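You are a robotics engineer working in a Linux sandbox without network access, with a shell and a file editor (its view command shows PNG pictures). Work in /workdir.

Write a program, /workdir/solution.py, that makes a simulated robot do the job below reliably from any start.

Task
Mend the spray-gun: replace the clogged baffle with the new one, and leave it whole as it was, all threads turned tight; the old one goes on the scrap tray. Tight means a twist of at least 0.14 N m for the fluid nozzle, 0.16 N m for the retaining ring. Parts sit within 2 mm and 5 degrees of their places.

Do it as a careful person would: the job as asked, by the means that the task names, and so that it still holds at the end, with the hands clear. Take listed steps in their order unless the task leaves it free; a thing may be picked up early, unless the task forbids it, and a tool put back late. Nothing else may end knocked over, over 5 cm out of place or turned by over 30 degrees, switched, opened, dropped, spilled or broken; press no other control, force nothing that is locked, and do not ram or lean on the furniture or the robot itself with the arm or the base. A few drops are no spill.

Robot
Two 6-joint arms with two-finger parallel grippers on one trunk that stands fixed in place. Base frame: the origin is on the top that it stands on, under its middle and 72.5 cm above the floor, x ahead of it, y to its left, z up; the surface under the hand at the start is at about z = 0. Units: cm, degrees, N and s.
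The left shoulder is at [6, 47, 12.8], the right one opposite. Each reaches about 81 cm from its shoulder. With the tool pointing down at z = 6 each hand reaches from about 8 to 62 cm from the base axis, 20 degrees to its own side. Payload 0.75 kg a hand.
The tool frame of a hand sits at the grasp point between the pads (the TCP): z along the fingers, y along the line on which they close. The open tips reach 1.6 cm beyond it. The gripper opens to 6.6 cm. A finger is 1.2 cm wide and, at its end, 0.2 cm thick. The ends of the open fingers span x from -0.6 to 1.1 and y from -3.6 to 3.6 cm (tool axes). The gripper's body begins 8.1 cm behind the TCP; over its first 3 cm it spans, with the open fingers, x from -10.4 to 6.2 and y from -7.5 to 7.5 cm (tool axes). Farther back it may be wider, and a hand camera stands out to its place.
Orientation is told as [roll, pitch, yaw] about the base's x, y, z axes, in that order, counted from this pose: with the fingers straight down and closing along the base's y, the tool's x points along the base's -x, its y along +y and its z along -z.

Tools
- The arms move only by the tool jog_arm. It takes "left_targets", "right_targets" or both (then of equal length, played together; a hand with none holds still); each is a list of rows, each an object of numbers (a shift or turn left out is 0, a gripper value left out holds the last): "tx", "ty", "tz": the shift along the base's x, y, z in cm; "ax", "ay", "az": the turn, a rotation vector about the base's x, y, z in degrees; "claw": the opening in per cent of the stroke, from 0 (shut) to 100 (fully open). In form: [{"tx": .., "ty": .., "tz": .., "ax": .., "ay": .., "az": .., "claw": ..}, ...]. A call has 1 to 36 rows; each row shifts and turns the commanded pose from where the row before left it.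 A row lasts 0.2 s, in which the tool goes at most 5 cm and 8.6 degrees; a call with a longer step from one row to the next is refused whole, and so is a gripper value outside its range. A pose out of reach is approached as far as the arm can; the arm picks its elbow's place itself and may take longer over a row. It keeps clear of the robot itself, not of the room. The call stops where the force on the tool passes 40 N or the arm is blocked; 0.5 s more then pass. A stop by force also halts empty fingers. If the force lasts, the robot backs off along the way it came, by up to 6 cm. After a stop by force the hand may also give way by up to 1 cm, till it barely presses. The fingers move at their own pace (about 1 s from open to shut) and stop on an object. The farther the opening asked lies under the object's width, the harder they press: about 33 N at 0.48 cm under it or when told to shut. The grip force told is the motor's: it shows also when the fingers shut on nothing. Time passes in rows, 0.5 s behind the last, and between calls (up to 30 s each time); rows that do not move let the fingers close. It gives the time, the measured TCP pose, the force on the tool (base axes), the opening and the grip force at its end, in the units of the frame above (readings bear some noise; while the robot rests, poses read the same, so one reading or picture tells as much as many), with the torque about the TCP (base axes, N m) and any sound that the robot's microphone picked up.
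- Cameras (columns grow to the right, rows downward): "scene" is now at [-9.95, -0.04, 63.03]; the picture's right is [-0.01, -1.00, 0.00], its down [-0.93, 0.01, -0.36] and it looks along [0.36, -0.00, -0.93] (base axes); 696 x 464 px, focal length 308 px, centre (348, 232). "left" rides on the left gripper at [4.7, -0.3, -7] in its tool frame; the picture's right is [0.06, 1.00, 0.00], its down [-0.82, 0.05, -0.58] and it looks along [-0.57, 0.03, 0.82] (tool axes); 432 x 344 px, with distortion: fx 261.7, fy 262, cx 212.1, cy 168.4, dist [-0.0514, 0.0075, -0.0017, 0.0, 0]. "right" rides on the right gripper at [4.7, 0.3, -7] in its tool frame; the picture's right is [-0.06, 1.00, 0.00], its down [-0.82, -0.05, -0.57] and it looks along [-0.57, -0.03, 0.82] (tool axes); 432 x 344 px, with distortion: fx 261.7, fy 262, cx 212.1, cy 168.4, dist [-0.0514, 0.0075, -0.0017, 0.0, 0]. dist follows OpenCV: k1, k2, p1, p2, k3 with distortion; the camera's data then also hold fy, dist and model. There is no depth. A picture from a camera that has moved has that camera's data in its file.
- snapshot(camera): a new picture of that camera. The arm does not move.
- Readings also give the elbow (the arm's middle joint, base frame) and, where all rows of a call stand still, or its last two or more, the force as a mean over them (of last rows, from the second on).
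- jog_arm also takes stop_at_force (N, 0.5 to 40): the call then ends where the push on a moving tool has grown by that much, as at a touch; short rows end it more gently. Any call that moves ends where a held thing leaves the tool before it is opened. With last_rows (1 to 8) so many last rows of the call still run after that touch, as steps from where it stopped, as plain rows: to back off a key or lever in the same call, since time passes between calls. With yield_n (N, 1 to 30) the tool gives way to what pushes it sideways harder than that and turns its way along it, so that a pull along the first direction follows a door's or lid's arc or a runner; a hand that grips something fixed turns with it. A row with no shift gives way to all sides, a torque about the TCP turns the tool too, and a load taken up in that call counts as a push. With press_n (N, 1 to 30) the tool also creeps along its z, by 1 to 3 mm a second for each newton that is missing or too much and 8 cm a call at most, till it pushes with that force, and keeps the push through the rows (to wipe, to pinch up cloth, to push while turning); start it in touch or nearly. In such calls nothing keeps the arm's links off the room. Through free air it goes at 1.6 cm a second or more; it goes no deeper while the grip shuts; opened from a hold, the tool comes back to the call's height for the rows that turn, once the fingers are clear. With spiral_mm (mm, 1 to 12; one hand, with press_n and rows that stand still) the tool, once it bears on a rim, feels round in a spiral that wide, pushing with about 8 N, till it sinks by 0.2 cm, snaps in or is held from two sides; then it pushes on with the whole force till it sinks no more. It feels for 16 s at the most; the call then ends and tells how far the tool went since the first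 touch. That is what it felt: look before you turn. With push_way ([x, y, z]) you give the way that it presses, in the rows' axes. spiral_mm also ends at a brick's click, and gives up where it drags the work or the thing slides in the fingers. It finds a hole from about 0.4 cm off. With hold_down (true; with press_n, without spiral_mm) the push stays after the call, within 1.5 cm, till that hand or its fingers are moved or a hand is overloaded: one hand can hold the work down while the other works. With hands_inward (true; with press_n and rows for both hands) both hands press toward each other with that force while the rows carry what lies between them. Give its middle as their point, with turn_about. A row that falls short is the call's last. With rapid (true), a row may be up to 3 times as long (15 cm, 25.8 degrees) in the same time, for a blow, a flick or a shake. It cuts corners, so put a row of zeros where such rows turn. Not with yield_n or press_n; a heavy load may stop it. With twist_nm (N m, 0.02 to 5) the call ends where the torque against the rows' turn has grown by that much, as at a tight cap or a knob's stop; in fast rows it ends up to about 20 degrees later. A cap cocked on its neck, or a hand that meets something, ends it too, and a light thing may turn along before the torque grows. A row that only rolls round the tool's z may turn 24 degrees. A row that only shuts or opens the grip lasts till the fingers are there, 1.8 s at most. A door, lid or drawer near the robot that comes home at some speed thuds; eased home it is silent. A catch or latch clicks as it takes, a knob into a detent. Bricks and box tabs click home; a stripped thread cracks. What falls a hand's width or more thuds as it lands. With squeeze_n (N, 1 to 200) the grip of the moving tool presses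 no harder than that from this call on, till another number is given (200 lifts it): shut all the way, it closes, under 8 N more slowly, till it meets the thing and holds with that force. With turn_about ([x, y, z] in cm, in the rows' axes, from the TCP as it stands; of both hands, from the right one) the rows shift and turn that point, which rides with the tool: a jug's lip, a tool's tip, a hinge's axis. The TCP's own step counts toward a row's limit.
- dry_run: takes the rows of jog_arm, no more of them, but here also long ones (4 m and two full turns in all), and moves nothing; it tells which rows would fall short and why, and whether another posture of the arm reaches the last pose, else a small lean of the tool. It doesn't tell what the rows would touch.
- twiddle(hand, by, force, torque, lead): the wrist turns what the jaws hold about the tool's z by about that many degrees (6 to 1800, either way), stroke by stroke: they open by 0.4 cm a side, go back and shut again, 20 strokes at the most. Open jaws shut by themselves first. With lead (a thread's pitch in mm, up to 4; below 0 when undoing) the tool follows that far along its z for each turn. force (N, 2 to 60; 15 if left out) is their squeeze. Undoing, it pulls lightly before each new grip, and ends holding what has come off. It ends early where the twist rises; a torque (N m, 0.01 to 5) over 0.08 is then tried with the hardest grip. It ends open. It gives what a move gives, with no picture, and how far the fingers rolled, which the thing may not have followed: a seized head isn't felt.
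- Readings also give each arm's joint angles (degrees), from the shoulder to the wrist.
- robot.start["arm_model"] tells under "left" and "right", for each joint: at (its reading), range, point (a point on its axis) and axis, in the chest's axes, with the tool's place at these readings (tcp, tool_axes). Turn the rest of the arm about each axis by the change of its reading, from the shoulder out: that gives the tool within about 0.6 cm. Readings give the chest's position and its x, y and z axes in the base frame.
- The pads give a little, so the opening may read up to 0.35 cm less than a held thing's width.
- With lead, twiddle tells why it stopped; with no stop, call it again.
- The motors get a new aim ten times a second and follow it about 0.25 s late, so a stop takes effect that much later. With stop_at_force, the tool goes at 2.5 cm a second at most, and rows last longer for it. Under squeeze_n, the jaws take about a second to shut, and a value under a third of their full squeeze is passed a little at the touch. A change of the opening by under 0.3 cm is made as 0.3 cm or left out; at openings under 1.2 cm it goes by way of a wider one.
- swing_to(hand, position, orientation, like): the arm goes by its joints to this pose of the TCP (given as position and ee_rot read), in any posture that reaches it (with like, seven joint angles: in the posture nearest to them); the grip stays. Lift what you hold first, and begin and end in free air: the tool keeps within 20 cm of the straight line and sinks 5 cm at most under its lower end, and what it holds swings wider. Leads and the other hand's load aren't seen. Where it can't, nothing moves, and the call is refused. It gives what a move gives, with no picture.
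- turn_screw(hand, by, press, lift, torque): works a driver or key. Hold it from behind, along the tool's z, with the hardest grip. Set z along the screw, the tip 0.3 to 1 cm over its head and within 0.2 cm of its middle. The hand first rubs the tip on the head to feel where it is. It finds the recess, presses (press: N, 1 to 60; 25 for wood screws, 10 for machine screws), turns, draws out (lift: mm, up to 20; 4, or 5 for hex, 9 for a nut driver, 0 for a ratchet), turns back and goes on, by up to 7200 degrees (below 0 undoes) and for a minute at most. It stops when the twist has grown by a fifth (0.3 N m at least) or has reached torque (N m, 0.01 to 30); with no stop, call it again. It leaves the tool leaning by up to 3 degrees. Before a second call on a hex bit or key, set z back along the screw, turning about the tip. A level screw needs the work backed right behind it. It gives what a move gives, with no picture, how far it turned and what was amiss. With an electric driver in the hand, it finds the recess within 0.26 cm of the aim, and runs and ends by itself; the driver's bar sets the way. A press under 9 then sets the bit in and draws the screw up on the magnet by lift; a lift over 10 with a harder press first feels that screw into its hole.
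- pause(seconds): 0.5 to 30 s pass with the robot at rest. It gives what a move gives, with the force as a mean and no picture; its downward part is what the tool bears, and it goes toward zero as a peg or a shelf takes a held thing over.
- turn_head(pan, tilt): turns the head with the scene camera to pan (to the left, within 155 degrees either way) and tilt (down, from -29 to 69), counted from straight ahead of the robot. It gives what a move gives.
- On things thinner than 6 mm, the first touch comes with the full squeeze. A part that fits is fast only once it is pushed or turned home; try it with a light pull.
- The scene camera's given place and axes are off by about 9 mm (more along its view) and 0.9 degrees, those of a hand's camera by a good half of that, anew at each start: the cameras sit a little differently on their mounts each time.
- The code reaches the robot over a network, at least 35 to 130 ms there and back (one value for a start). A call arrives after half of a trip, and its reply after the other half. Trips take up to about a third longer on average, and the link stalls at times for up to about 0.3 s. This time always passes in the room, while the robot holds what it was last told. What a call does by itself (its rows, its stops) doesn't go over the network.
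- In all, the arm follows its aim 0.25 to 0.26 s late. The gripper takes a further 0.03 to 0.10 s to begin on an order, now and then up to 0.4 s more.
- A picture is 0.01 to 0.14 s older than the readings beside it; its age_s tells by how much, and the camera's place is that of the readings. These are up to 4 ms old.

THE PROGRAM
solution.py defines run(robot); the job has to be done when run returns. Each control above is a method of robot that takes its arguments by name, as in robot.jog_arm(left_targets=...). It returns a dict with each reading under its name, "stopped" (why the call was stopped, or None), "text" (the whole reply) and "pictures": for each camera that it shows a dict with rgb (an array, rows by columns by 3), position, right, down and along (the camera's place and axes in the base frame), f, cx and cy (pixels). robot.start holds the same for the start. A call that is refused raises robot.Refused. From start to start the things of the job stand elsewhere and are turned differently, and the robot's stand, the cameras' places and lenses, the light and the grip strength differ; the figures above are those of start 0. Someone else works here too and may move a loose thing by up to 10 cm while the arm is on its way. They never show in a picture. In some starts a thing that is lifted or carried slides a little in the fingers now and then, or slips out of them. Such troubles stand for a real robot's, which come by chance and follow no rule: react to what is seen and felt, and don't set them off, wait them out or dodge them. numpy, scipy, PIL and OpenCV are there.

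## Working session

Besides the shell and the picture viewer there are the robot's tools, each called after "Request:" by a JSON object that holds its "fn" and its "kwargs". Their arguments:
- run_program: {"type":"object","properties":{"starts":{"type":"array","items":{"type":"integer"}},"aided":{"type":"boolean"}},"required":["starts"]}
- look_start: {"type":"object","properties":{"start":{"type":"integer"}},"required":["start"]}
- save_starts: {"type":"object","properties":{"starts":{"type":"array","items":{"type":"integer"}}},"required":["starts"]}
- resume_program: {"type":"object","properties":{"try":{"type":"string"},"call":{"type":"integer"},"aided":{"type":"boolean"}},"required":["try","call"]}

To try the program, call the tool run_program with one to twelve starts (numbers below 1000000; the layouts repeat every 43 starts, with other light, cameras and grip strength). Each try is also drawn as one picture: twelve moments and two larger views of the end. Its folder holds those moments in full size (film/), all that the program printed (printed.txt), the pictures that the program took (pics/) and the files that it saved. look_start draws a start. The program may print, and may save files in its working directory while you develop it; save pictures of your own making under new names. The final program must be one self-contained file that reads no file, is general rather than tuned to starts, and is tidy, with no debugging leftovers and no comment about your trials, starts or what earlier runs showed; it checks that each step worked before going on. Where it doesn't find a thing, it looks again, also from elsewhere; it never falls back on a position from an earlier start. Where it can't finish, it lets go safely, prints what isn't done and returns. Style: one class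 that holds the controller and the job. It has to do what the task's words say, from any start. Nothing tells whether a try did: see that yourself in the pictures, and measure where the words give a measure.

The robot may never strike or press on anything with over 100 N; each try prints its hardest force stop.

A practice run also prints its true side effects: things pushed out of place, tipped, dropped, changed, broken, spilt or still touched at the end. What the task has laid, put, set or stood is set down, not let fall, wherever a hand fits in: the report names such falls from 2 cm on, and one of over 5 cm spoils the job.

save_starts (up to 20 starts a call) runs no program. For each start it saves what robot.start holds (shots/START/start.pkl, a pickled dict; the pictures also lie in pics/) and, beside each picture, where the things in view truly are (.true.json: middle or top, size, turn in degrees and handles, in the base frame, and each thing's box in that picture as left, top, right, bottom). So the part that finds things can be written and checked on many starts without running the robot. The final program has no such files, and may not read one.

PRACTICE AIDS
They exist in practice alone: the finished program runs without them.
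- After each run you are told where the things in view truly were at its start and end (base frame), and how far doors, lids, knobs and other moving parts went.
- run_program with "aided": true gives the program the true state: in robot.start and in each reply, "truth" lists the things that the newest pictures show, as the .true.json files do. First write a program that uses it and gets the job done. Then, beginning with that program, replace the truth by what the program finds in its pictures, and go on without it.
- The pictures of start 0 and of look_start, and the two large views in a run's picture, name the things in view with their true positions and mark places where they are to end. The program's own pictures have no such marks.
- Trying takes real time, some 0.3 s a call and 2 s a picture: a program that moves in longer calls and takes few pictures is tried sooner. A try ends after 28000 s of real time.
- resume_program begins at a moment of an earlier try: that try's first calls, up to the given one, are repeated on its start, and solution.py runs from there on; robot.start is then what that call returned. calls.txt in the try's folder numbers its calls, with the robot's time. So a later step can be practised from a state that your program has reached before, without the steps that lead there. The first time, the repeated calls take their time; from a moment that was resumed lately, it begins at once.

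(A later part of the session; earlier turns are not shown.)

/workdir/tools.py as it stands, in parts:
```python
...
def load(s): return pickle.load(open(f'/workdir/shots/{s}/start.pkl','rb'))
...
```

```bash
cd /workdir; for s in 3 6 13 12; do echo == $s; awk '/pick_up retaining ring/{f=1} f' runs/015_start$s/log.txt | grep -v "step \|locate\|find_tray\|let_go\|close_on\|! jog" | cut -c1-190 | grep "hold\|lower\|cap true\|turn \|placed" | head -40; done
```

```text
== 3
 524  704.5    lower [-14.12   6.71   2.57] -> False p [-14.18   6.71   2.66] zax [0.01 0.17] yaw -90.0 F [-1.5, -0.5, 3.8] Tz 0.02 gap 6.58 0.0
 528  708.6    hold 94 retaining ring [0.87, 0.87] in hand [0.19 0.   2.56] ax [0.65 0.11] gap 4.55 est [-14.27   6.99   5.22] yaw 4.3 true [-14.3   7.3] 5.10 yaw 104.0 tilt 0
 531  714.0    hold 95 retaining ring [0.63, 0.63] in hand [0.24 0.01 2.87] ax [-1.33 -0.03] gap 4.55 est [-0.17 -0.13 18.58] yaw 4.2 true [-0.2 -0.1] 18.40 yaw 104.0 tilt 2
 533  715.9    hold 96 retaining ring [0.61, 0.62] in hand [0.25 0.01 2.87] ax [-1.56 -0.05] gap 4.55 est [ 0.04 -0.05 17.41] yaw 4.2 true [0. 0.] 17.20 yaw 104.0 tilt 1
 536  719.8    hold 97 retaining ring [0.67, 0.67] in hand [0.25 0.01 2.88] ax [-1.82 -0.11] gap 4.55 est [ 0.08  0.1  15.39] yaw 3.8 true [0.  0.2] 15.30 yaw 104.0 tilt 0
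 567  744.5    lower [-0.05 -0.21 13.68] -> True p [ 0.03 -0.22 14.41] zax [ 0.17 -2.06] yaw -90.0 F [1.0, 0.2, 17.2] Tz -0.04 gap 4.55 32.4
 574  754.1  hold 98 retaining ring [0.42, 0.44] in hand [0.57 0.01 2.4 ] ax [-2.54 -0.08] gap 4.65 est [-0.01 -0.19 11.45] yaw 2.3 true [0. 0.] 11.40 yaw 104.0 tilt 0
 575  757.3  turn 80 -100 0.35 7.5 -> stopped in row 6 (left hand): the torque grew by the amount asked; the commanded pose is now the measured one p [ 0.29  0.27 13.86] zax [ 0.08 -0.15] ya
 576  757.3        retaining ring true [0. 0.] 11.40 yaw 82.0 tilt 0 | cap true [0. 0.] 13.80 yaw -91.0 tilt 0
 581  760.3        retaining ring true [0. 0.] 11.40 yaw 79.0 tilt 0 | cap true [0. 0.] 13.80 yaw -91.0 tilt 0
 586  763.4        retaining ring true [0. 0.] 11.40 yaw 75.0 tilt 0 | cap true [0. 0.] 13.80 yaw -91.0 tilt 0
 591  766.4        retaining ring true [0. 0.] 11.40 yaw 71.0 tilt 0 | cap true [0. 0.] 13.80 yaw -91.0 tilt 0
 596  769.4        retaining ring true [0. 0.] 11.40 yaw 67.0 tilt 0 | cap true [0. 0.] 13.80 yaw -91.0 tilt 0
 601  772.5        retaining ring true [0. 0.] 11.40 yaw 63.0 tilt 0 | cap true [0. 0.] 13.80 yaw -91.0 tilt 0
 606  775.5        retaining ring true [0. 0.] 11.40 yaw 59.0 tilt 0 | cap true [0. 0.] 13.80 yaw -91.0 tilt 0
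 611  778.5        retaining ring true [0. 0.] 11.40 yaw 55.0 tilt 0 | cap true [0. 0.] 13.80 yaw -91.0 tilt 0
 616  781.6        retaining ring true [0. 0.] 11.40 yaw 50.0 tilt 0 | cap true [0. 0.] 13.80 yaw -91.0 tilt 0
 621  784.6        retaining ring true [0. 0.] 11.40 yaw 47.0 tilt 0 | cap true [0. 0.] 13.80 yaw -91.0 tilt 0
 626  787.6        retaining ring true [0. 0.] 11.40 yaw 43.0 tilt 0 | cap true [0. 0.] 13.80 yaw -91.0 tilt 0
 627  787.6        retaining ring true [0. 0.] 11.40 yaw 43.0 tilt 0 | cap true [0. 0.] 13.80 yaw -91.0 tilt 0
 634  794.5  hold 99 retaining ring [0.43, 0.45] in hand [0.45 0.   2.47] ax [-2.67  0.58] gap 4.65 est [ 0.02 -0.22 11.43] yaw -0.4 true [0. 0.] 11.40 yaw 43.0 tilt 0
 635  802.9  turn 80 -100 0.35 7.5 -> None p [-0.01 -0.55 13.75] zax [-0.34  1.55] yaw -99.4 F [-0.9, 6.4, 3.9] Tz 0.03 gap 4.65 33.2
 636  802.9        retaining ring true [0. 0.] 11.30 yaw -138.0 tilt 0 | cap true [0. 0.] 13.80 yaw -91.0 tilt 0
 643  812.8  hold 100 retaining ring [0.4, 0.42] in hand [0.4  0.01 2.58] ax [-2.73  0.09] gap 4.65 est [ 0.01 -0.22 11.31] yaw -0.6 true [0. 0.] 11.30 yaw -138.0 tilt 0
 644  816.3  turn 80 -100 0.35 7.5 -> stopped in row 9 (left hand): the torque grew by the amount asked; the commanded pose is now the measured one p [ 0.32  0.04 13.86] zax [-0.76 -0.02] ya
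 645  816.3        retaining ring true [0. 0.] 11.20 yaw 177.0 tilt 0 | cap true [0. 0.] 13.80 yaw -91.0 tilt 0
 650  819.3        retaining ring true [0. 0.] 11.20 yaw 173.0 tilt 0 | cap true [0. 0.] 13.80 yaw -91.0 tilt 0
 655  822.4        retaining ring true [0. 0.] 11.20 yaw 169.0 tilt 0 | cap true [0. 0.] 13.80 yaw -91.0 tilt 0
 660  825.4        retaining ring true [0. 0.] 11.20 yaw 165.0 tilt 0 | cap true [0. 0.] 13.80 yaw -91.0 tilt 0
 665  828.4        retaining ring true [0. 0.] 11.20 yaw 161.0 tilt 0 | cap true [0. 0.] 13.80 yaw -91.0 tilt 0
 670  831.4        retaining ring true [0. 0.] 11.20 yaw 157.0 tilt 0 | cap true [0. 0.] 13.80 yaw -91.0 tilt 0
 675  834.5        retaining ring true [0. 0.] 11.20 yaw 153.0 tilt 0 | cap true [0. 0.] 13.80 yaw -91.0 tilt 0
 680  837.5        retaining ring true [0. 0.] 11.20 yaw 149.0 tilt 0 | cap true [0. 0.] 13.80 yaw -91.0 tilt 0
 685  840.5        retaining ring true [0. 0.] 11.20 yaw 145.0 tilt 0 | cap true [0. 0.] 13.80 yaw -91.0 tilt 0
 690  843.6        retaining ring true [0. 0.] 11.20 yaw 141.0 tilt 0 | cap true [0. 0.] 13.80 yaw -91.0 tilt 0
 695  846.6        retaining ring true [0. 0.] 11.20 yaw 137.0 tilt 0 | cap true [0. 0.] 13.80 yaw -91.0 tilt 0
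 696  846.6        retaining ring true [0. 0.] 11.20 yaw 137.0 tilt 0 | cap true [0. 0.] 13.80 yaw -91.0 tilt 0
 704  855.0  hold 101 retaining ring [0.37, 0.41] in hand [0.17 0.   2.43] ax [ 0.01 -0.25] gap 4.67 est [ 0.04 -0.02 11.31] yaw -0.0 true [0. 0.] 11.20 yaw 137.0 tilt 0
 705  859.3  turn 80 -100 0.35 7.5 -> stopped in row 15 (left hand): the torque grew by the amount asked; the commanded pose is now the measured one p [ 0.36 -0.18 13.68] zax [-1.05 -0.09] y
 706  859.3        retaining ring true [0. 0.] 11.20 yaw 50.0 tilt 0 | cap true [0. 0.] 13.80 yaw -91.0 tilt 0
== 6
 993 1027.8    lower [-13.96   6.71   2.6 ] -> False p [-13.94   6.73   2.61] zax [ 0.17 -0.17] yaw -89.7 F [-0.7, -2.0, 1.9] Tz -0.01 gap 6.59 0.0
 997 1032.0    hold 98 retaining ring [0.87, 0.86] in hand [0.17 0.   2.47] ax [0.37 0.04] gap 4.54 est [-13.78   7.04   5.07] yaw 17.6 true [-13.7   7.3] 4.90 yaw 105.0 tilt 0
1000 1037.5    hold 99 retaining ring [0.6, 0.6] in hand [ 0.18 -0.    2.47] ax [0.14 0.01] gap 4.54 est [-0.11 -0.11 18.82] yaw 14.8 true [-0.1 -0.1] 18.70 yaw 104.0 tilt 1
1002 1039.9    hold 100 retaining ring [0.59, 0.59] in hand [ 0.2  -0.    2.47] ax [-0.06  0.08] gap 4.54 est [ 0.12 -0.05 17.17] yaw 14.0 true [0.1 0. ] 17.10 yaw 104.0 tilt 1
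1005 1043.4    hold 101 retaining ring [0.67, 0.67] in hand [ 0.17 -0.    2.49] ax [-0.21  0.07] gap 4.54 est [-0.01 -0.06 15.39] yaw 10.7 true [0.  0.1] 15.30 yaw 105.0 tilt 0
1029 1063.6    lower [-0.01 -0.17 13.29] -> True p [-0.03 -0.23 14.86] zax [ 0.17 -0.48] yaw -90.0 F [3.1, -5.8, 12.5] Tz -0.06 gap 4.54 32.5
1031 1066.0    hold 102 retaining ring [0.66, 0.65] in hand [ 0.17 -0.    2.48] ax [-0.15  0.1 ] gap 4.54 est [-0.03  0.1  15.22] yaw 9.0 true [0.  0.2] 15.20 yaw 105.0 tilt 0
1058 1088.8    lower [-0.04 -0.03 13.28] -> True p [-0.02 -0.07 14.86] zax [ 0.32 -0.52] yaw -90.1 F [3.1, -4.8, 12.4] Tz 0.02 gap 4.54 32.3
1060 1091.2    hold 103 retaining ring [0.67, 0.67] in hand [ 0.18 -0.01  2.48] ax [-0.04  0.15] gap 4.54 est [-0.12  0.03 15.35] yaw 9.2 true [-0.1  0.1] 15.30 yaw 105.0 tilt 0
1082 1109.7    lower [ 0.01 -0.27 13.28] -> True p [-0.04 -0.29 13.96] zax [ 0.14 -0.33] yaw -89.9 F [1.8, -4.7, 14.6] Tz -0.02 gap 4.54 32.6
1093 1123.0  hold 104 retaining ring [0.38, 0.39] in hand [0.27 0.   2.4 ] ax [-0.35  0.32] gap 4.67 est [-0.03  0.03 11.52] yaw 0.2 true [0. 0.] 11.40 yaw 106.0 tilt 0
1094 1125.0  turn 80 -100 0.5 7.5 -> stopped in row 3 (left hand): the torque grew by the amount asked; the commanded pose is now the measured one p [ 0.09  0.28 13.93] zax [ 0.18 -0.12] yaw
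1095 1125.0        retaining ring true [0. 0.] 11.40 yaw 104.0 tilt 1 | cap true [0. 0.] 13.80 yaw -97.0 tilt 0
1100 1128.2        retaining ring true [0. 0.] 11.40 yaw 100.0 tilt 1 | cap true [0. 0.] 13.80 yaw -97.0 tilt 0
1105 1131.6        retaining ring true [0. 0.] 11.50 yaw 96.0 tilt 1 | cap true [0. 0.] 13.80 yaw -97.0 tilt 0
1110 1135.0        retaining ring true [0. 0.] 11.50 yaw 92.0 tilt 1 | cap true [0. 0.] 13.80 yaw -97.0 tilt 0
1115 1138.1        retaining ring true [-0.1  0. ] 11.60 yaw 88.0 tilt 1 | cap true [0. 0.] 13.80 yaw -97.0 tilt 0
1120 1141.3        retaining ring true [-0.1  0. ] 11.70 yaw 84.0 tilt 1 | cap true [-0.1  0. ] 13.80 yaw -97.0 tilt 0
1125 1144.5        retaining ring true [-0.1  0. ] 11.80 yaw 80.0 tilt 1 | cap true [-0.1  0. ] 13.80 yaw -97.0 tilt 0
1130 1147.8        retaining ring true [-0.2  0. ] 11.90 yaw 76.0 tilt 1 | cap true [-0.1  0. ] 13.80 yaw -98.0 tilt 0
1135 1151.1        retaining ring true [-0.2  0. ] 11.90 yaw 72.0 tilt 2 | cap true [-0.1  0. ] 13.80 yaw -100.0 tilt 0
1140 1154.2        retaining ring true [-0.1 -0.1] 12.00 yaw 68.0 tilt 2 | cap true [-0.1  0. ] 13.80 yaw -100.0 tilt 0
1145 1157.4        retaining ring true [-0.1  0.1] 12.00 yaw 64.0 tilt 2 | cap true [-0.1  0. ] 13.80 yaw -101.0 tilt 1
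1146 1157.4        retaining ring true [-0.1  0.1] 12.00 yaw 64.0 tilt 2 | cap true [-0.1  0. ] 13.80 yaw -101.0 tilt 1
1155 1165.8  hold 105 retaining ring [0.41, 0.42] in hand [0.52 0.05 2.07] ax [ 0.41 -0.52] gap 4.54 est [-0.08 -0.22 11.87] yaw 1.7 true [0. 0.] 11.40 yaw 63.0 tilt 0
1156 1170.1  turn 80 -100 0.5 7.5 -> stopped in row 13 (left hand): the torque grew by the amount asked; the commanded pose is now the measured one p [ 0.45 -0.12 13.9 ] zax [-0.72 -0.09] ya
1157 1170.1        retaining ring true [0. 0.] 11.40 yaw -7.0 tilt 0 | cap true [0. 0.] 13.80 yaw -101.0 tilt 0
1162 1173.5        retaining ring true [0. 0.] 11.40 yaw -11.0 tilt 0 | cap true [0. 0.] 13.80 yaw -101.0 tilt 0
1167 1176.7        retaining ring true [0. 0.] 11.40 yaw -15.0 tilt 0 | cap true [0. 0.] 13.80 yaw -101.0 tilt 0
1172 1179.9        retaining ring true [0. 0.] 11.40 yaw -19.0 tilt 0 | cap true [0. 0.] 13.80 yaw -101.0 tilt 0
1177 1183.1        retaining ring true [0. 0.] 11.40 yaw -23.0 tilt 0 | cap true [0. 0.] 13.80 yaw -101.0 tilt 0
1182 1186.3        retaining ring true [0. 0.] 11.30 yaw -27.0 tilt 0 | cap true [0. 0.] 13.80 yaw -101.0 tilt 0
1187 1189.5        retaining ring true [0. 0.] 11.30 yaw -31.0 tilt 0 | cap true [0. 0.] 13.80 yaw -101.0 tilt 0
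1192 1192.6        retaining ring true [0. 0.] 11.30 yaw -35.0 tilt 0 | cap true [0. 0.] 13.80 yaw -101.0 tilt 0
1197 1195.8        retaining ring true [0. 0.] 11.30 yaw -39.0 tilt 0 | cap true [0. 0.] 13.80 yaw -101.0 tilt 0
1202 1199.0        retaining ring true [0. 0.] 11.30 yaw -43.0 tilt 0 | cap true [0. 0.] 13.80 yaw -101.0 tilt 0
1207 1202.2        retaining ring true [0. 0.] 11.30 yaw -47.0 tilt 0 | cap true [0. 0.] 13.80 yaw -101.0 tilt 0
1208 1202.2        retaining ring true [0. 0.] 11.30 yaw -47.0 tilt 0 | cap true [0. 0.] 13.80 yaw -101.0 tilt 0
1215 1211.2  hold 106 retaining ring [0.42, 0.43] in hand [0.45 0.03 2.19] ax [-0.13 -0.3 ] gap 4.64 est [-0.07 -0.28 11.92] yaw 0.8 true [0. 0.] 11.30 yaw -47.0 tilt 0
1216 1214.9  turn 80 -100 0.5 7.5 -> stopped in row 12 (left hand): the torque grew by the amount asked; the commanded pose is now the measured one p [ 0.34 -0.09 14.06] zax [-0.72 -0.47] ya
== 13
 785  921.8    lower [-9.96 11.74  2.59] -> False p [-9.97 11.78  2.4 ] zax [-0.08  0.25] yaw -90.0 F [-1.2, 5.1, 1.6] Tz -0.05 gap 6.58 0.0
 789  926.1    hold 95 retaining ring [0.86, 0.86] in hand [0.26 0.   2.31] ax [ 0.55 -0.08] gap 4.54 est [-10.03  11.97   5.06] yaw 9.0 true [-10.1  12. ] 5.00 yaw 104.0 tilt 0
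 792  931.6    hold 96 retaining ring [0.62, 0.62] in hand [ 0.28 -0.01  2.3 ] ax [0.37 0.02] gap 4.54 est [-0.02  0.09 18.81] yaw 11.6 true [0. 0.] 18.70 yaw 104.0 tilt 1
 794  934.1    hold 97 retaining ring [0.58, 0.58] in hand [ 0.28 -0.01  2.3 ] ax [0.31 0.02] gap 4.54 est [ 0.16 -0.13 17.65] yaw 12.0 true [ 0.1 -0.2] 17.50 yaw 104.0 tilt 1
 800  940.8    hold 98 retaining ring [0.66, 0.66] in hand [ 0.27 -0.01  2.32] ax [0.21 0.09] gap 4.54 est [-0.2   0.09 15.4 ] yaw 10.1 true [-0.2  0.1] 15.30 yaw 104.0 tilt 1
 833  968.9    lower [ 0.02 -0.28 13.11] -> True p [ 0.02 -0.31 13.78] zax [ 0.38 -0.31] yaw -89.9 F [2.4, -3.0, 15.5] Tz -0.1 gap 4.54 33.2
 839  978.2  hold 99 retaining ring [0.4, 0.41] in hand [0.17 0.   2.51] ax [ 0.35 -0.62] gap 4.68 est [ 0.09  0.04 11.49] yaw 0.3 true [0. 0.] 11.40 yaw 106.0 tilt 0
 840  982.8  turn 80 -100 0.35 7.5 -> stopped in row 14 (left hand): the torque grew by the amount asked; the commanded pose is now the measured one p [ 0.42 -0.18 13.93] zax [ 0.18 -0.6 ] y
 841  982.8        retaining ring true [0. 0.] 11.40 yaw 18.0 tilt 0 | cap true [0.  0.1] 13.80 yaw -92.0 tilt 0
 846  986.1        retaining ring true [0. 0.] 11.40 yaw 15.0 tilt 0 | cap true [0.  0.1] 13.80 yaw -92.0 tilt 0
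 851  989.6        retaining ring true [0. 0.] 11.40 yaw 11.0 tilt 0 | cap true [0.  0.1] 13.80 yaw -92.0 tilt 0
 856  992.9        retaining ring true [0. 0.] 11.40 yaw 7.0 tilt 0 | cap true [0.  0.1] 13.80 yaw -92.0 tilt 0
 861  996.1        retaining ring true [0. 0.] 11.40 yaw 3.0 tilt 0 | cap true [0.  0.1] 13.80 yaw -92.0 tilt 0
 866  999.4        retaining ring true [0. 0.] 11.30 yaw -1.0 tilt 0 | cap true [0.  0.1] 13.80 yaw -92.0 tilt 0
 871 1002.7        retaining ring true [0. 0.] 11.30 yaw -5.0 tilt 0 | cap true [0.  0.1] 13.80 yaw -92.0 tilt 0
 876 1005.9        retaining ring true [0. 0.] 11.30 yaw -10.0 tilt 0 | cap true [0.  0.1] 13.80 yaw -92.0 tilt 0
 881 1009.2        retaining ring true [0. 0.] 11.30 yaw -13.0 tilt 0 | cap true [0.  0.1] 13.80 yaw -92.0 tilt 0
 886 1012.5        retaining ring true [0. 0.] 11.30 yaw -18.0 tilt 0 | cap true [0.  0.1] 13.80 yaw -92.0 tilt 0
 891 1015.7        retaining ring true [0. 0.] 11.30 yaw -22.0 tilt 0 | cap true [0.  0.1] 13.80 yaw -92.0 tilt 0
 892 1015.7        retaining ring true [0. 0.] 11.30 yaw -22.0 tilt 0 | cap true [0.  0.1] 13.80 yaw -92.0 tilt 0
 899 1025.0  hold 100 retaining ring [0.36, 0.37] in hand [0.15 0.   2.59] ax [ 0.65 -0.42] gap 4.59 est [ 0.07 -0.   11.41] yaw -0.0 true [0. 0.] 11.30 yaw -22.0 tilt 0
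 900 1027.0  turn 80 -100 0.35 7.5 -> stopped in row 3 (left hand): the torque grew by the amount asked; the commanded pose is now the measured one p [ 0.1   0.18 13.99] zax [ 0.14 -0.37] ya
 901 1027.0        retaining ring true [0. 0.] 11.30 yaw -23.0 tilt 0 | cap true [0.  0.1] 13.80 yaw -92.0 tilt 0
 906 1030.3        retaining ring true [0. 0.] 11.30 yaw -26.0 tilt 0 | cap true [0.  0.1] 13.80 yaw -92.0 tilt 0
 911 1033.6        retaining ring true [0. 0.] 11.30 yaw -30.0 tilt 0 | cap true [0.  0.1] 13.80 yaw -92.0 tilt 0
 916 1036.9        retaining ring true [0. 0.] 11.30 yaw -34.0 tilt 0 | cap true [0.  0.1] 13.80 yaw -92.0 tilt 0
 921 1040.1        retaining ring true [0. 0.] 11.30 yaw -38.0 tilt 0 | cap true [0.  0.1] 13.80 yaw -92.0 tilt 0
 926 1043.4        retaining ring true [0. 0.] 11.30 yaw -43.0 tilt 0 | cap true [0.  0.1] 13.80 yaw -92.0 tilt 0
 931 1046.7        retaining ring true [0. 0.] 11.30 yaw -47.0 tilt 0 | cap true [0.  0.1] 13.80 yaw -92.0 tilt 0
 936 1050.0        retaining ring true [0. 0.] 11.30 yaw -50.0 tilt 0 | cap true [0.  0.1] 13.80 yaw -92.0 tilt 0
 941 1053.2        retaining ring true [0. 0.] 11.30 yaw -54.0 tilt 0 | cap true [0.  0.1] 13.80 yaw -92.0 tilt 0
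 946 1056.8        retaining ring true [0. 0.] 11.30 yaw -59.0 tilt 0 | cap true [0.  0.1] 13.80 yaw -92.0 tilt 0
 951 1060.1        retaining ring true [0. 0.] 11.30 yaw -63.0 tilt 0 | cap true [0.  0.1] 13.80 yaw -92.0 tilt 0
 952 1060.1        retaining ring true [0. 0.] 11.30 yaw -63.0 tilt 0 | cap true [0.  0.1] 13.80 yaw -92.0 tilt 0
 960 1068.0  hold 101 retaining ring [0.34, 0.37] in hand [0.17 0.   2.58] ax [ 0.85 -0.52] gap 4.62 est [ 0.08  0.04 11.43] yaw 0.1 true [0. 0.] 11.30 yaw -61.0 tilt 0
 961 1075.8  turn 80 -100 0.35 7.5 -> None p [ 0.   -0.52 13.87] zax [-0.79  0.5 ] yaw -99.5 F [3.6, -11.2, 9.6] Tz 0.07 gap 4.62 32.1
 962 1075.8        retaining ring true [0. 0.] 11.20 yaw 120.0 tilt 0 | cap true [0.  0.1] 13.80 yaw -92.0 tilt 0
 969 1086.5  hold 102 retaining ring [0.25, 0.35] in hand [0.23 0.   2.48] ax [0.25 0.07] gap 4.59 est [ 0.07  0.03 11.28] yaw 0.1 true [0. 0.] 11.20 yaw 122.0 tilt 0
 970 1090.4  turn 80 -100 0.35 7.5 -> stopped in row 12 (left hand): the torque grew by the amount asked; the commanded pose is now the measured one p [ 0.47 -0.04 13.7 ] zax [-0.58 -0.4 ] y
 971 1090.4        retaining ring true [0. 0.] 11.20 yaw 57.0 tilt 0 | cap true [0.  0.1] 13.80 yaw -92.0 tilt 0
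== 12
 585  797.5    lower [12.03  6.84  2.49] -> False p [12.06  6.87  2.48] zax [-0.13  0.27] yaw -89.9 F [2.8, -2.5, -1.7] Tz 0.01 gap 6.57 0.0
 589  801.8    hold 92 retaining ring [0.9, 0.9] in hand [0.19 0.   2.6 ] ax [1.13 0.01] gap 4.54 est [12.14  7.14  4.85] yaw 3.2 true [12.1  6.9] 4.80 yaw 105.0 tilt 0
 592  807.1    hold 93 retaining ring [0.7, 0.7] in hand [0.19 0.01 2.6 ] ax [ 1.02 -0.07] gap 4.54 est [ 0.06 -0.02 18.91] yaw 2.9 true [ 0.  -0.2] 18.80 yaw 105.0 tilt 1
 594  809.4    hold 94 retaining ring [0.65, 0.65] in hand [0.19 0.01 2.6 ] ax [ 1.06 -0.06] gap 4.54 est [ 0.04 -0.12 17.52] yaw 6.9 true [ 0.  -0.3] 17.40 yaw 105.0 tilt 1
 597  813.3    hold 95 retaining ring [0.75, 0.75] in hand [0.19 0.   2.61] ax [0.91 0.01] gap 4.54 est [ 0.06  0.11 15.31] yaw 8.6 true [ 0.  -0.1] 15.20 yaw 105.0 tilt 1
 611  826.0    lower [-0.01 -0.32 13.41] -> True p [ 0.1  -0.38 16.78] zax [0.52 0.29] yaw -89.8 F [3.8, -5.3, 15.4] Tz 0.0 gap 4.54 32.8
 613  827.4    hold 96 retaining ring [0.72, 0.72] in hand [0.2  0.01 2.6 ] ax [ 0.78 -0.03] gap 4.54 est [ 0.01 -0.04 15.4 ] yaw 10.5 true [-0.1 -0.3] 15.30 yaw 105.0 tilt 1
 641  851.2    lower [ 0.06 -0.23 13.4 ] -> True p [ 0.09 -0.12 14.87] zax [0.07 0.83] yaw -89.9 F [0.9, -1.5, 11.0] Tz 0.01 gap 4.54 32.7
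 643  853.6    hold 97 retaining ring [0.73, 0.73] in hand [0.2  0.   2.61] ax [ 0.79 -0.02] gap 4.54 est [-0.16 -0.   15.59] yaw 11.4 true [-0.2 -0.3] 15.50 yaw 105.0 tilt 1
 656  865.5    lower [-0.01 -0.34 13.41] -> True p [-0.04 -0.33 16.72] zax [-0.01  0.73] yaw -89.8 F [0.3, -3.4, 14.1] Tz 0.04 gap 4.54 32.8
 658  867.1    hold 98 retaining ring [0.77, 0.77] in hand [0.19 0.   2.61] ax [ 0.76 -0.02] gap 4.54 est [-0.04  0.09 15.22] yaw 12.2 true [-0.1 -0.2] 15.20 yaw 105.0 tilt 1
 672  879.9    lower [ 0.09 -0.3  13.41] -> True p [ 0.12 -0.28 16.68] zax [0.2  0.73] yaw -89.9 F [1.5, -2.5, 12.5] Tz 0.0 gap 4.54 33.1
 674  881.5    hold 99 retaining ring [0.76, 0.76] in hand [0.2  0.   2.61] ax [0.72 0.01] gap 4.54 est [-0.02  0.04 15.17] yaw 12.2 true [-0.1 -0.2] 15.10 yaw 105.0 tilt 1
 701  905.0    lower [ 0.02 -0.3  13.4 ] -> True p [ 0.11 -0.22 14.9 ] zax [0.18 0.68] yaw -90.2 F [-0.6, 1.0, 16.7] Tz -0.03 gap 4.54 33.1
 703  907.4    hold 100 retaining ring [0.76, 0.76] in hand [ 0.2  -0.    2.61] ax [0.73 0.07] gap 4.54 est [ 0.01 -0.01 15.1 ] yaw 13.9 true [-0.1 -0.3] 15.00 yaw 105.0 tilt 1
 724  925.9    lower [ 0.1  -0.26 13.4 ] -> True p [ 0.19 -0.18 14.91] zax [0.17 0.45] yaw -90.1 F [0.5, 0.6, 16.3] Tz -0.06 gap 4.54 33.0
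 726  928.3    hold 101 retaining ring [0.75, 0.75] in hand [0.2 0.  2.6] ax [ 0.74 -0.02] gap 4.54 est [-0.02  0.   15.02] yaw 12.3 true [-0.1 -0.3] 14.90 yaw 105.0 tilt 1
 744  943.9    lower [-0.11 -0.08 13.4 ] -> True p [-0.14 -0.   16.81] zax [-0.11  0.75] yaw -89.9 F [1.4, -1.9, 12.0] Tz 0.01 gap 4.54 32.7
 746  945.2    hold 102 retaining ring [0.76, 0.76] in hand [0.2  0.01 2.6 ] ax [ 0.77 -0.06] gap 4.54 est [-0.06  0.17 15.22] yaw 11.9 true [-0.1 -0.1] 15.10 yaw 105.0 tilt 2
 771  966.7    lower [-0.04 -0.3  13.4 ] -> True p [ 0.02 -0.13 14.91] zax [0.08 0.72] yaw -89.8 F [1.9, 0.1, 16.2] Tz 0.0 gap 4.54 33.0
 773  969.0    hold 103 retaining ring [0.76, 0.76] in hand [0.2 0.  2.6] ax [0.76 0.  ] gap 4.54 est [-0.17  0.12 15.02] yaw 12.2 true [-0.2 -0.2] 14.90 yaw 105.0 tilt 2
 781  976.8    lower [ 0.19 -0.31 13.4 ] -> True p [ 0.3  -0.21 16.8 ] zax [0.09 0.82] yaw -90.0 F [3.8, -3.1, 14.8] Tz -0.06 gap 4.54 32.8
 783  978.2    hold 104 retaining ring [0.76, 0.76] in hand [0.2  0.01 2.6 ] ax [ 0.78 -0.04] gap 4.54 est [-0.09 -0.05 15.23] yaw 12.3 true [-0.2 -0.3] 15.10 yaw 105.0 tilt 2
 801  994.0    lower [-0.1  -0.21 13.4 ] -> True p [-0.19 -0.35 16.74] zax [0.1 0.6] yaw -89.8 F [2.1, -4.0, 16.4] Tz 0.0 gap 4.54 33.0
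 803  995.6    hold 105 retaining ring [0.75, 0.75] in hand [0.2  0.01 2.6 ] ax [ 0.75 -0.09] gap 4.54 est [-0.18  0.03 15.26] yaw 11.7 true [-0.2 -0.3] 15.10 yaw 105.0 tilt 2
 821 1011.9    lower [ 0.04 -0.38 13.39] -> True p [ 0.1  -0.4  16.75] zax [ 0.39 -0.22] yaw -90.0 F [3.0, -6.8, 18.1] Tz 0.04 gap 4.54 32.9
 823 1013.5    hold 106 retaining ring [0.75, 0.75] in hand [0.23 0.   2.6 ] ax [-0.38  0.06] gap 4.54 est [-0.02  0.12 15.13] yaw 11.4 true [-0.1 -0.2] 15.00 yaw 105.0 tilt 3
 850 1036.5    lower [ 0.07 -0.11 13.4 ] -> True p [ 0.08 -0.14 14.94] zax [ 0.26 -0.94] yaw -90.1 F [2.4, -3.0, 13.7] Tz -0.01 gap 4.54 32.4
 852 1038.9    hold 107 retaining ring [0.73, 0.73] in hand [0.23 0.   2.6 ] ax [-0.46  0.09] gap 4.54 est [ 0.01  0.07 15.14] yaw 14.5 true [-0.1 -0.2] 15.00 yaw 105.0 tilt 1
 872 1056.0    lower [-0.09 -0.4  13.4 ] -> True p [-0.08 -0.45 16.78] zax [ 0.39 -1.14] yaw -90.1 F [2.9, -5.5, 17.3] Tz 0.03 gap 4.54 33.0
 874 1057.4    hold 108 retaining ring [0.72, 0.72] in hand [0.25 0.   2.59] ax [-0.99  0.13] gap 4.54 est [-0.06  0.05 15.14] yaw 13.3 true [-0.2 -0.3] 15.00 yaw 105.0 tilt 2
 892 1073.1    lower [ 0.22 -0.39 13.4 ] -> True p [ 0.16 -0.36 16.75] zax [ 0.28 -1.35] yaw -90.0 F [-0.6, -0.6, 12.6] Tz 0.02 gap 4.54 32.3
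 894 1074.7    hold 109 retaining ring [0.72, 0.73] in hand [0.27 0.   2.59] ax [-1.87  0.12] gap 4.54 est [-0.01  0.21 15.12] yaw 13.6 true [-0.1 -0.1] 14.90 yaw 105.0 tilt 3
 897 1078.9    hold 110 retaining ring [0.74, 0.74] in hand [ 0.27 -0.    2.59] ax [-1.75  0.25] gap 4.54 est [ 0.11 -0.18 18.89] yaw 19.7 true [ 0.  -0.5] 18.80 yaw 105.0 tilt 2
 899 1081.3    hold 111 retaining ring [0.68, 0.68] in hand [0.27 0.   2.59] ax [-1.73  0.15] gap 4.54 est [ 0.05 -0.05 17.34] yaw 19.9 true [ 0.  -0.3] 17.20 yaw 105.0 tilt 1
 903 1086.2    hold 112 retaining ring [0.68, 0.68] in hand [ 0.28 -0.    2.59] ax [-1.89  0.19] gap 4.54 est [-0.1   0.09 15.38] yaw 22.3 true [-0.2 -0.2] 15.30 yaw 105.0 tilt 1
 919 1100.3    lower [-0.01 -0.18 13.4 ] -> True p [ 0.03 -0.26 16.75] zax [ 0.21 -2.13] yaw -90.1 F [-0.4, 1.0, 10.9] Tz 0.01 gap 4.54 32.8
 921 1101.9    hold 113 retaining ring [0.64, 0.64] in hand [0.28 0.   2.59] ax [-1.98  0.2 ] gap 4.54 est [ 0.04 -0.05 15.46] yaw 20.8 true [-0.1 -0.4] 15.40 yaw 105.0 tilt 2
 931 1111.2    lower [-0.03 -0.17 13.4 ] -> True p [ 0.08 -0.21 16.73] zax [ 0.14 -2.27] yaw -90.1 F [1.8, -2.0, 14.6] Tz 0.02 gap 4.54 32.6
 933 1112.8    hold 114 retaining ring [0.66, 0.66] in hand [ 0.29 -0.    2.59] ax [-2.07  0.18] gap 4.54 est [ 0.01 -0.   15.33] yaw 20.5 true [-0.1 -0.3] 15.20 yaw 105.0 tilt 1
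```

```bash
cd /workdir; cat t8.py t12.py t6.py; ls runs/015_start6 runs/015_start6/film; cat runs/015_start6/printed.txt | tail -20
```

```text
from dtools import *
def state(run):
    J,V,log=devlog(run); J.lying=dict(V[-1].lying); J.fitted=V[-1].fitted
    J.now=[o for n,k,o in log if 'left_position' in o][-1]; return J,V,log
def why(J,arm,goal):
    X,here=J.hand_points(max(J.opening(arm),5)),J.tool(arm)
    if arm.held: X=np.vstack([X,J.apply(arm.hold,J.shape(arm.held)[0][0][::4])])
    print(here[:3,3],J.yaw_of(here),'goal',goal[:3,3],J.yaw_of(goal),'trunk',J.world[:3,3],'q',J.joints(arm))
    aside=[J.world @ J.upright((24, 26 * arm.hand, 27), -70 * arm.hand)]
    for first,via,last in ((0,[],0),(OVERHEAD,[],OVERHEAD),(27,[],27),(OVERHEAD,aside,OVERHEAD)):
        poses=J.route(arm,[J.raised(here,least=first),*via,J.raised(goal,least=last),goal])
        room=J.room(np.array([J.apply(T,X) for T in [here]+poses])); k=room.argmin(); T=([here]+poses)[k]
        bad=next((i for i in range(1,len(poses)+1) if J.joints_for(arm,poses[:i]) is None),None)
        print('   ',first,len(via),'bad',None if bad is None else (poses[bad-1][:3,3],J.joints_for(arm,poses[:bad-1])[-1] if bad>1 else 0),room[[0,-1]],room.min(),T[:3,3],J.yaw_of(T))
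if __name__=='__main__':
  for s in (0,1,2,5,7,8,19):
    J,V,log=state('015_start%d'%s); arm=J.left; print(s,arm.held,J.fitted)
    if s==0: y,l=J.best_grasp(arm,SEAL,J.lying[SEAL][:3,3]); goal=J.raised(J.grasp(SEAL,J.lying[SEAL][:3,3],y,l),8)
    elif s==1: goal=J.raised(J.aim(arm,0),least=OVERHEAD)
    elif s==8: goal=J.raised(J.grasp(NOZZLE,(0,0,13.8),-100),least=20)
    else: foot,yaw=J.free_spot(arm); goal=J.carrying(arm,foot+(0,0,6),yaw)
    why(J,arm,goal)
from dtools import *
for run in sys.argv[1:]:
    J,V,log=devlog(run); arm=J.left
    L=[(i,v) for i,v in enumerate(V) if v.arm=='left']
    # calibration after the last sight before the nozzle / seal came off
    k=next(i for i,v in L if v.held==NOZZLE); cal=V[k].cal
    out={}
    for (i,v),(j,w) in zip(L,L[1:]):
        if v.held and v.held in v.truth and w.held==v.held or v.held and v.held in v.truth and 0:
            pass
        if not v.held or v.held not in v.truth: continue
        J.now=[o for n,kk,o in log[:v.n] if 'left_position' in o][-1]
        T=J.tool(arm,v.q,cal)
        if norm(T[:2,3])>1.5: continue
        v.blocked[:]=0; J.block(v,[J.apply(inv(arm.mount),X) for X in J.fingers(v.gap)])
        axes=np.kron(np.eye(2),v.hold[:3,:3])
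        x,sc,_=J.fit(v,J.shape(v.held),inv(arm.mount)@v.hold,axes.T@np.diag(np.square((0.15, 0.04, 0.12, 0.5, 0.8, 8)))@axes,2)
        H=v.hold@J.step(x); t=v.truth[v.held]
        e=J.apply(T@H,np.array([0,0,PARTS[v.held].height/2]))-(np.array(t['centre'])-J.g)
        e2=J.apply(J.tool(arm,v.q,v.cal)@H,np.array([0,0,PARTS[v.held].height/2]))-(np.array(t['centre'])-J.g)
        y=J.yaw_of(T); key=(v.held,int(round(y/45)*45),'on' if v.held in v.fitted else 'off' if OLD in v.fitted else 'put')
        out.setdefault(key,[]).append(np.r_[e,e2,sc])
    print(run)
    for key,e in out.items(): e=np.array(e); print('  %-40s'%(key,),len(e),'frozen',e.mean(0)[:3],'+-',e.std(0)[:3],'live',e.mean(0)[3:6],'score %.2f'%e.mean(0)[6])
from dtools import *
import time
open('full.py','w').write(open('core.py').read()+open('job.py').read())
import full
from full import *
ims=[]
for s in range(20):
    st=load(s);R=Record(start=st,snapshot=lambda camera:{'pictures':st['pictures']});J=SprayGunJob(R);t=truth(s);t0=time.time()
    v=J.scene();ok=J.find_gun(v)
    J.find_leaflet(v);J.survey()
    print(s,ok,'gun',-J.world[:2,3],'new',J.lying[NEW][:2,3],J.best_grasp(J.left,NEW,J.lying[NEW][:3,3]),end=' ')
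    for n in(RING,CAP,NOZZLE,SEAL):
        J.left.held=n; p,y=J.free_spot(J.left); J.lying[n]=J.rigid(p); print(p[:2].astype(int),y,end=' ')
    for n in(NEW,SEAL,NOZZLE,CAP,RING):
        print(J.best_grasp(J.left,n,J.lying[n][:3,3]),end=''); P=J.lying.pop(n)
    print(' %.0fs'%(time.time()-t0))
runs/015_start6:
calls.txt
dev.pkl
film
film.png
log.txt
pics
printed.txt
solution.py

runs/015_start6/film:
00_0s.png
01_47s.png
02_111s.png
03_171s.png
04_260s.png
05_370s.png
06_553s.png
07_687s.png
08_845s.png
09_1017s.png
10_1252s.png
11_1472s.png
done
```

```bash
cd /workdir; cat t11.py; for s in 3 6 13; do echo == $s; python3 - <<E
import pickle,numpy as np
log,views,st=pickle.load(open('runs/015_start$s/dev.pkl','rb'))
for name in ('fluid nozzle','retaining ring'):
    first=[next(t for t in v['truth'].values() if t['name']==name) for v in views if name in v['truth']][0]
    print(name,'first',first['yaw'],first['foot_top_z'])
E
grep -n "step" runs/015_start$s/log.txt | awk '{for(i=1;i<=NF;i++) if($i=="Tz" && $(i+1)>0.17) print $1}' | cut -d: -f1 > /tmp/l; awk 'NR==FNR{a[$1];a[$1+1];next} FNR in a' /tmp/l runs/015_start$s/log.txt | sed -e 's/p \[.*yaw \(-\?[0-9.]*\) F/yaw \1 F/' | cut -c1-130 | tail -42; done
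```

```text
import re,sys
for run in sys.argv[1:]:
    print('=====',run); on=False; tz=[]; ty=[]
    def flush():
        if tz: print('      Tz',' '.join(tz),'| yaw',' '.join(ty)); tz.clear(); ty.clear()
    for l in open(f'runs/{run}/log.txt'):
        if '> screw' in l: on=True; print(l.strip())
        if 'placed' in l or 'ERROR' in l: 
            flush()
            if on: print(l.strip())
            on=False
        if not on: continue
        if ' step ' in l: tz.append(re.search(r'Tz (\S+)',l).group(1).replace('0.','.'))
        elif '| cap' in l:
            m=re.findall(r'true (\[.*?\]) (\S+) yaw (\S+) tilt (\S+)',l)
            if tz: ty.append(m[0][2][:-2]+'/'+(m[1][2][:-2] if len(m)>1 else '?')) if m else 0
            else: print('      ',m)
        elif ' hold ' in l: flush(); print('  ',l[:5],re.search(r'(\[0.*?\] in hand .*?) gap',l).group(1),re.search(r'est (\[.*?\])',l).group(1))
        elif ' turn ' in l: print('      turn','STOP' if 'stopped' in l else '',l[l.index(' p ['):].strip()[:120],end='')
        elif 'turned' in l: print(' ',re.sub(r'(\.\d\d)\d+',r'\1',l[12:].strip()))
        elif 'twiddle' in l or 'the twist' in l: print(l.strip()[:400])
    flush()
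== 3
fluid nozzle first -90.0 [13.8, 15.9]
retaining ring first -90.0 [10.8, 14.7]
 447  635.2  step 1 yaw -88.5 F [-0.6, -5.4, -1.8] Tz 0.21 gap 1.95 33.1
 448  636.0  step 2 yaw -89.6 F [-1.3, -3.0, -4.0] Tz 0.28 gap 1.95 33.3
 449  636.8  step 3 yaw -90.6 F [-2.6, -2.7, -2.5] Tz 0.27 gap 1.95 33.0
 450  636.8        fluid nozzle true [0. 0.] 13.80 yaw 112.0 tilt 0 | cap true [14.  -0.1] 0.00 yaw -90.0 tilt 0
 451  637.5  step 4 yaw -91.3 F [-1.0, -5.2, -0.4] Tz 0.35 gap 1.95 33.1
 452  638.3  step 5 yaw -92.0 F [0.2, -5.5, 0.5] Tz 0.3 gap 1.95 33.4
 453  639.0  step 6 yaw -93.3 F [-1.1, -4.5, -1.1] Tz 0.36 gap 1.95 32.6
 454  639.8  step 7 yaw -93.9 F [-0.6, -7.2, 3.4] Tz 0.36 gap 1.95 32.4
 455  639.8        fluid nozzle true [0. 0.] 13.80 yaw 110.0 tilt 0 | cap true [14.  -0.1] 0.00 yaw -90.0 tilt 0
 456  640.6  step 8 yaw -95.1 F [-0.7, 0.2, -5.4] Tz 0.4 gap 1.95 33.4
 457  641.3  step 9 yaw -95.8 F [-1.3, -2.4, -2.0] Tz 0.42 gap 1.95 32.8
 458  642.1  step 10 yaw -97.0 F [-1.3, -3.7, -3.4] Tz 0.42 gap 1.95 32.8
 459  642.8  step 11 yaw -97.7 F [-2.8, -1.1, -3.6] Tz 0.44 gap 1.98 32.9
 460  642.8        fluid nozzle true [0. 0.] 13.80 yaw 107.0 tilt 0 | cap true [14.  -0.1] 0.00 yaw -90.0 tilt 0
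 461  643.6  step 12 yaw -98.4 F [-1.5, -1.0, -4.1] Tz 0.47 gap 1.98 33.1
 462  644.3  step 13 yaw -99.9 F [-2.6, -0.1, -5.7] Tz 0.49 gap 1.98 33.3
 463  645.1  step 14 yaw -100.5 F [-1.1, -2.7, -4.6] Tz 0.48 gap 1.98 32.9
 464  645.8  step 15 yaw -101.3 F [-3.6, 0.0, -4.4] Tz 0.51 gap 2.0 32.8
 465  645.8        fluid nozzle true [0. 0.] 13.80 yaw 105.0 tilt 0 | cap true [14.  -0.1] 0.00 yaw -90.0 tilt 0
 623  786.1  step 37 yaw 21.5 F [2.0, -9.4, -15.3] Tz 0.18 gap 4.65 33.6
 624  786.9  step 38 yaw 20.6 F [2.0, -12.1, -13.2] Tz 0.14 gap 4.65 32.9
== 6
fluid nozzle first -90.0 [13.8, 15.9]
retaining ring first -90.0 [10.8, 14.7]
 614  735.6  step 39 yaw 40.5 F [7.6, -12.9, -0.3] Tz 0.18 gap 1.95 33.0
 615  735.6        fluid nozzle true [0. 0.] 14.00 yaw 153.0 tilt 0 | cap true [-11.8  15.4] 0.00 yaw -89.0 tilt 0
 929  964.3  step 1 yaw -60.6 F [1.7, -3.7, 3.0] Tz 0.28 gap 1.95 32.5
 930  965.1  step 2 yaw -61.6 F [2.5, -6.9, 6.9] Tz 0.23 gap 1.95 33.0
 931  965.8  step 3 yaw -62.2 F [0.8, -2.6, -5.8] Tz 0.31 gap 1.95 33.3
 932  965.8        fluid nozzle true [0. 0.] 13.80 yaw 104.0 tilt 0 | cap true [-11.8  15.4] 0.00 yaw -89.0 tilt 0
1486 1443.5  step 39 yaw 38.3 F [5.7, -9.5, -1.0] Tz 0.2 gap 4.58 31.9
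1487 1443.5        retaining ring true [0. 0.] 10.80 yaw 86.0 tilt 0 | cap true [0. 0.] 13.80 yaw -101.0 tilt 0
1502 1455.8  step 4 yaw 75.3 F [5.5, -8.5, -0.4] Tz 0.19 gap 4.64 33.0
1503 1456.5  step 5 yaw 74.2 F [2.8, -6.3, -0.5] Tz 0.2 gap 4.64 32.2
1504 1457.3  step 6 yaw 73.5 F [4.5, -8.3, 0.5] Tz 0.18 gap 4.64 32.7
1505 1458.1  step 7 yaw 72.3 F [4.0, -6.6, -1.0] Tz 0.21 gap 4.64 33.2
1506 1458.1        retaining ring true [0. 0.] 10.80 yaw 79.0 tilt 0 | cap true [0. 0.] 13.80 yaw -101.0 tilt 0
1507 1458.9  step 8 yaw 71.5 F [2.1, -1.3, -2.0] Tz 0.24 gap 4.64 32.3
1508 1459.7  step 9 yaw 70.8 F [3.9, -5.5, 0.4] Tz 0.23 gap 4.64 32.7
1509 1460.5  step 10 yaw 69.6 F [3.7, -5.9, -0.4] Tz 0.27 gap 4.64 32.4
1510 1461.2  step 11 yaw 68.9 F [2.8, -5.2, 0.2] Tz 0.22 gap 4.64 33.0
1511 1461.2        retaining ring true [0. 0.] 10.80 yaw 76.0 tilt 0 | cap true [0. 0.] 13.80 yaw -101.0 tilt 0
1512 1462.1  step 12 yaw 67.8 F [4.1, -4.9, -0.8] Tz 0.27 gap 4.64 32.8
1513 1462.8  step 13 yaw 66.8 F [4.1, -5.1, -0.4] Tz 0.28 gap 4.64 32.7
1514 1463.6  step 14 yaw 65.9 F [4.2, -5.8, 0.5] Tz 0.31 gap 4.64 32.8
1515 1463.6        retaining ring true [0. 0.] 10.80 yaw 73.0 tilt 0 | cap true [0. 0.] 13.80 yaw -101.0 tilt 0
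== 13
fluid nozzle first -90.0 [13.8, 15.9]
retaining ring first -90.0 [10.8, 14.7]
```

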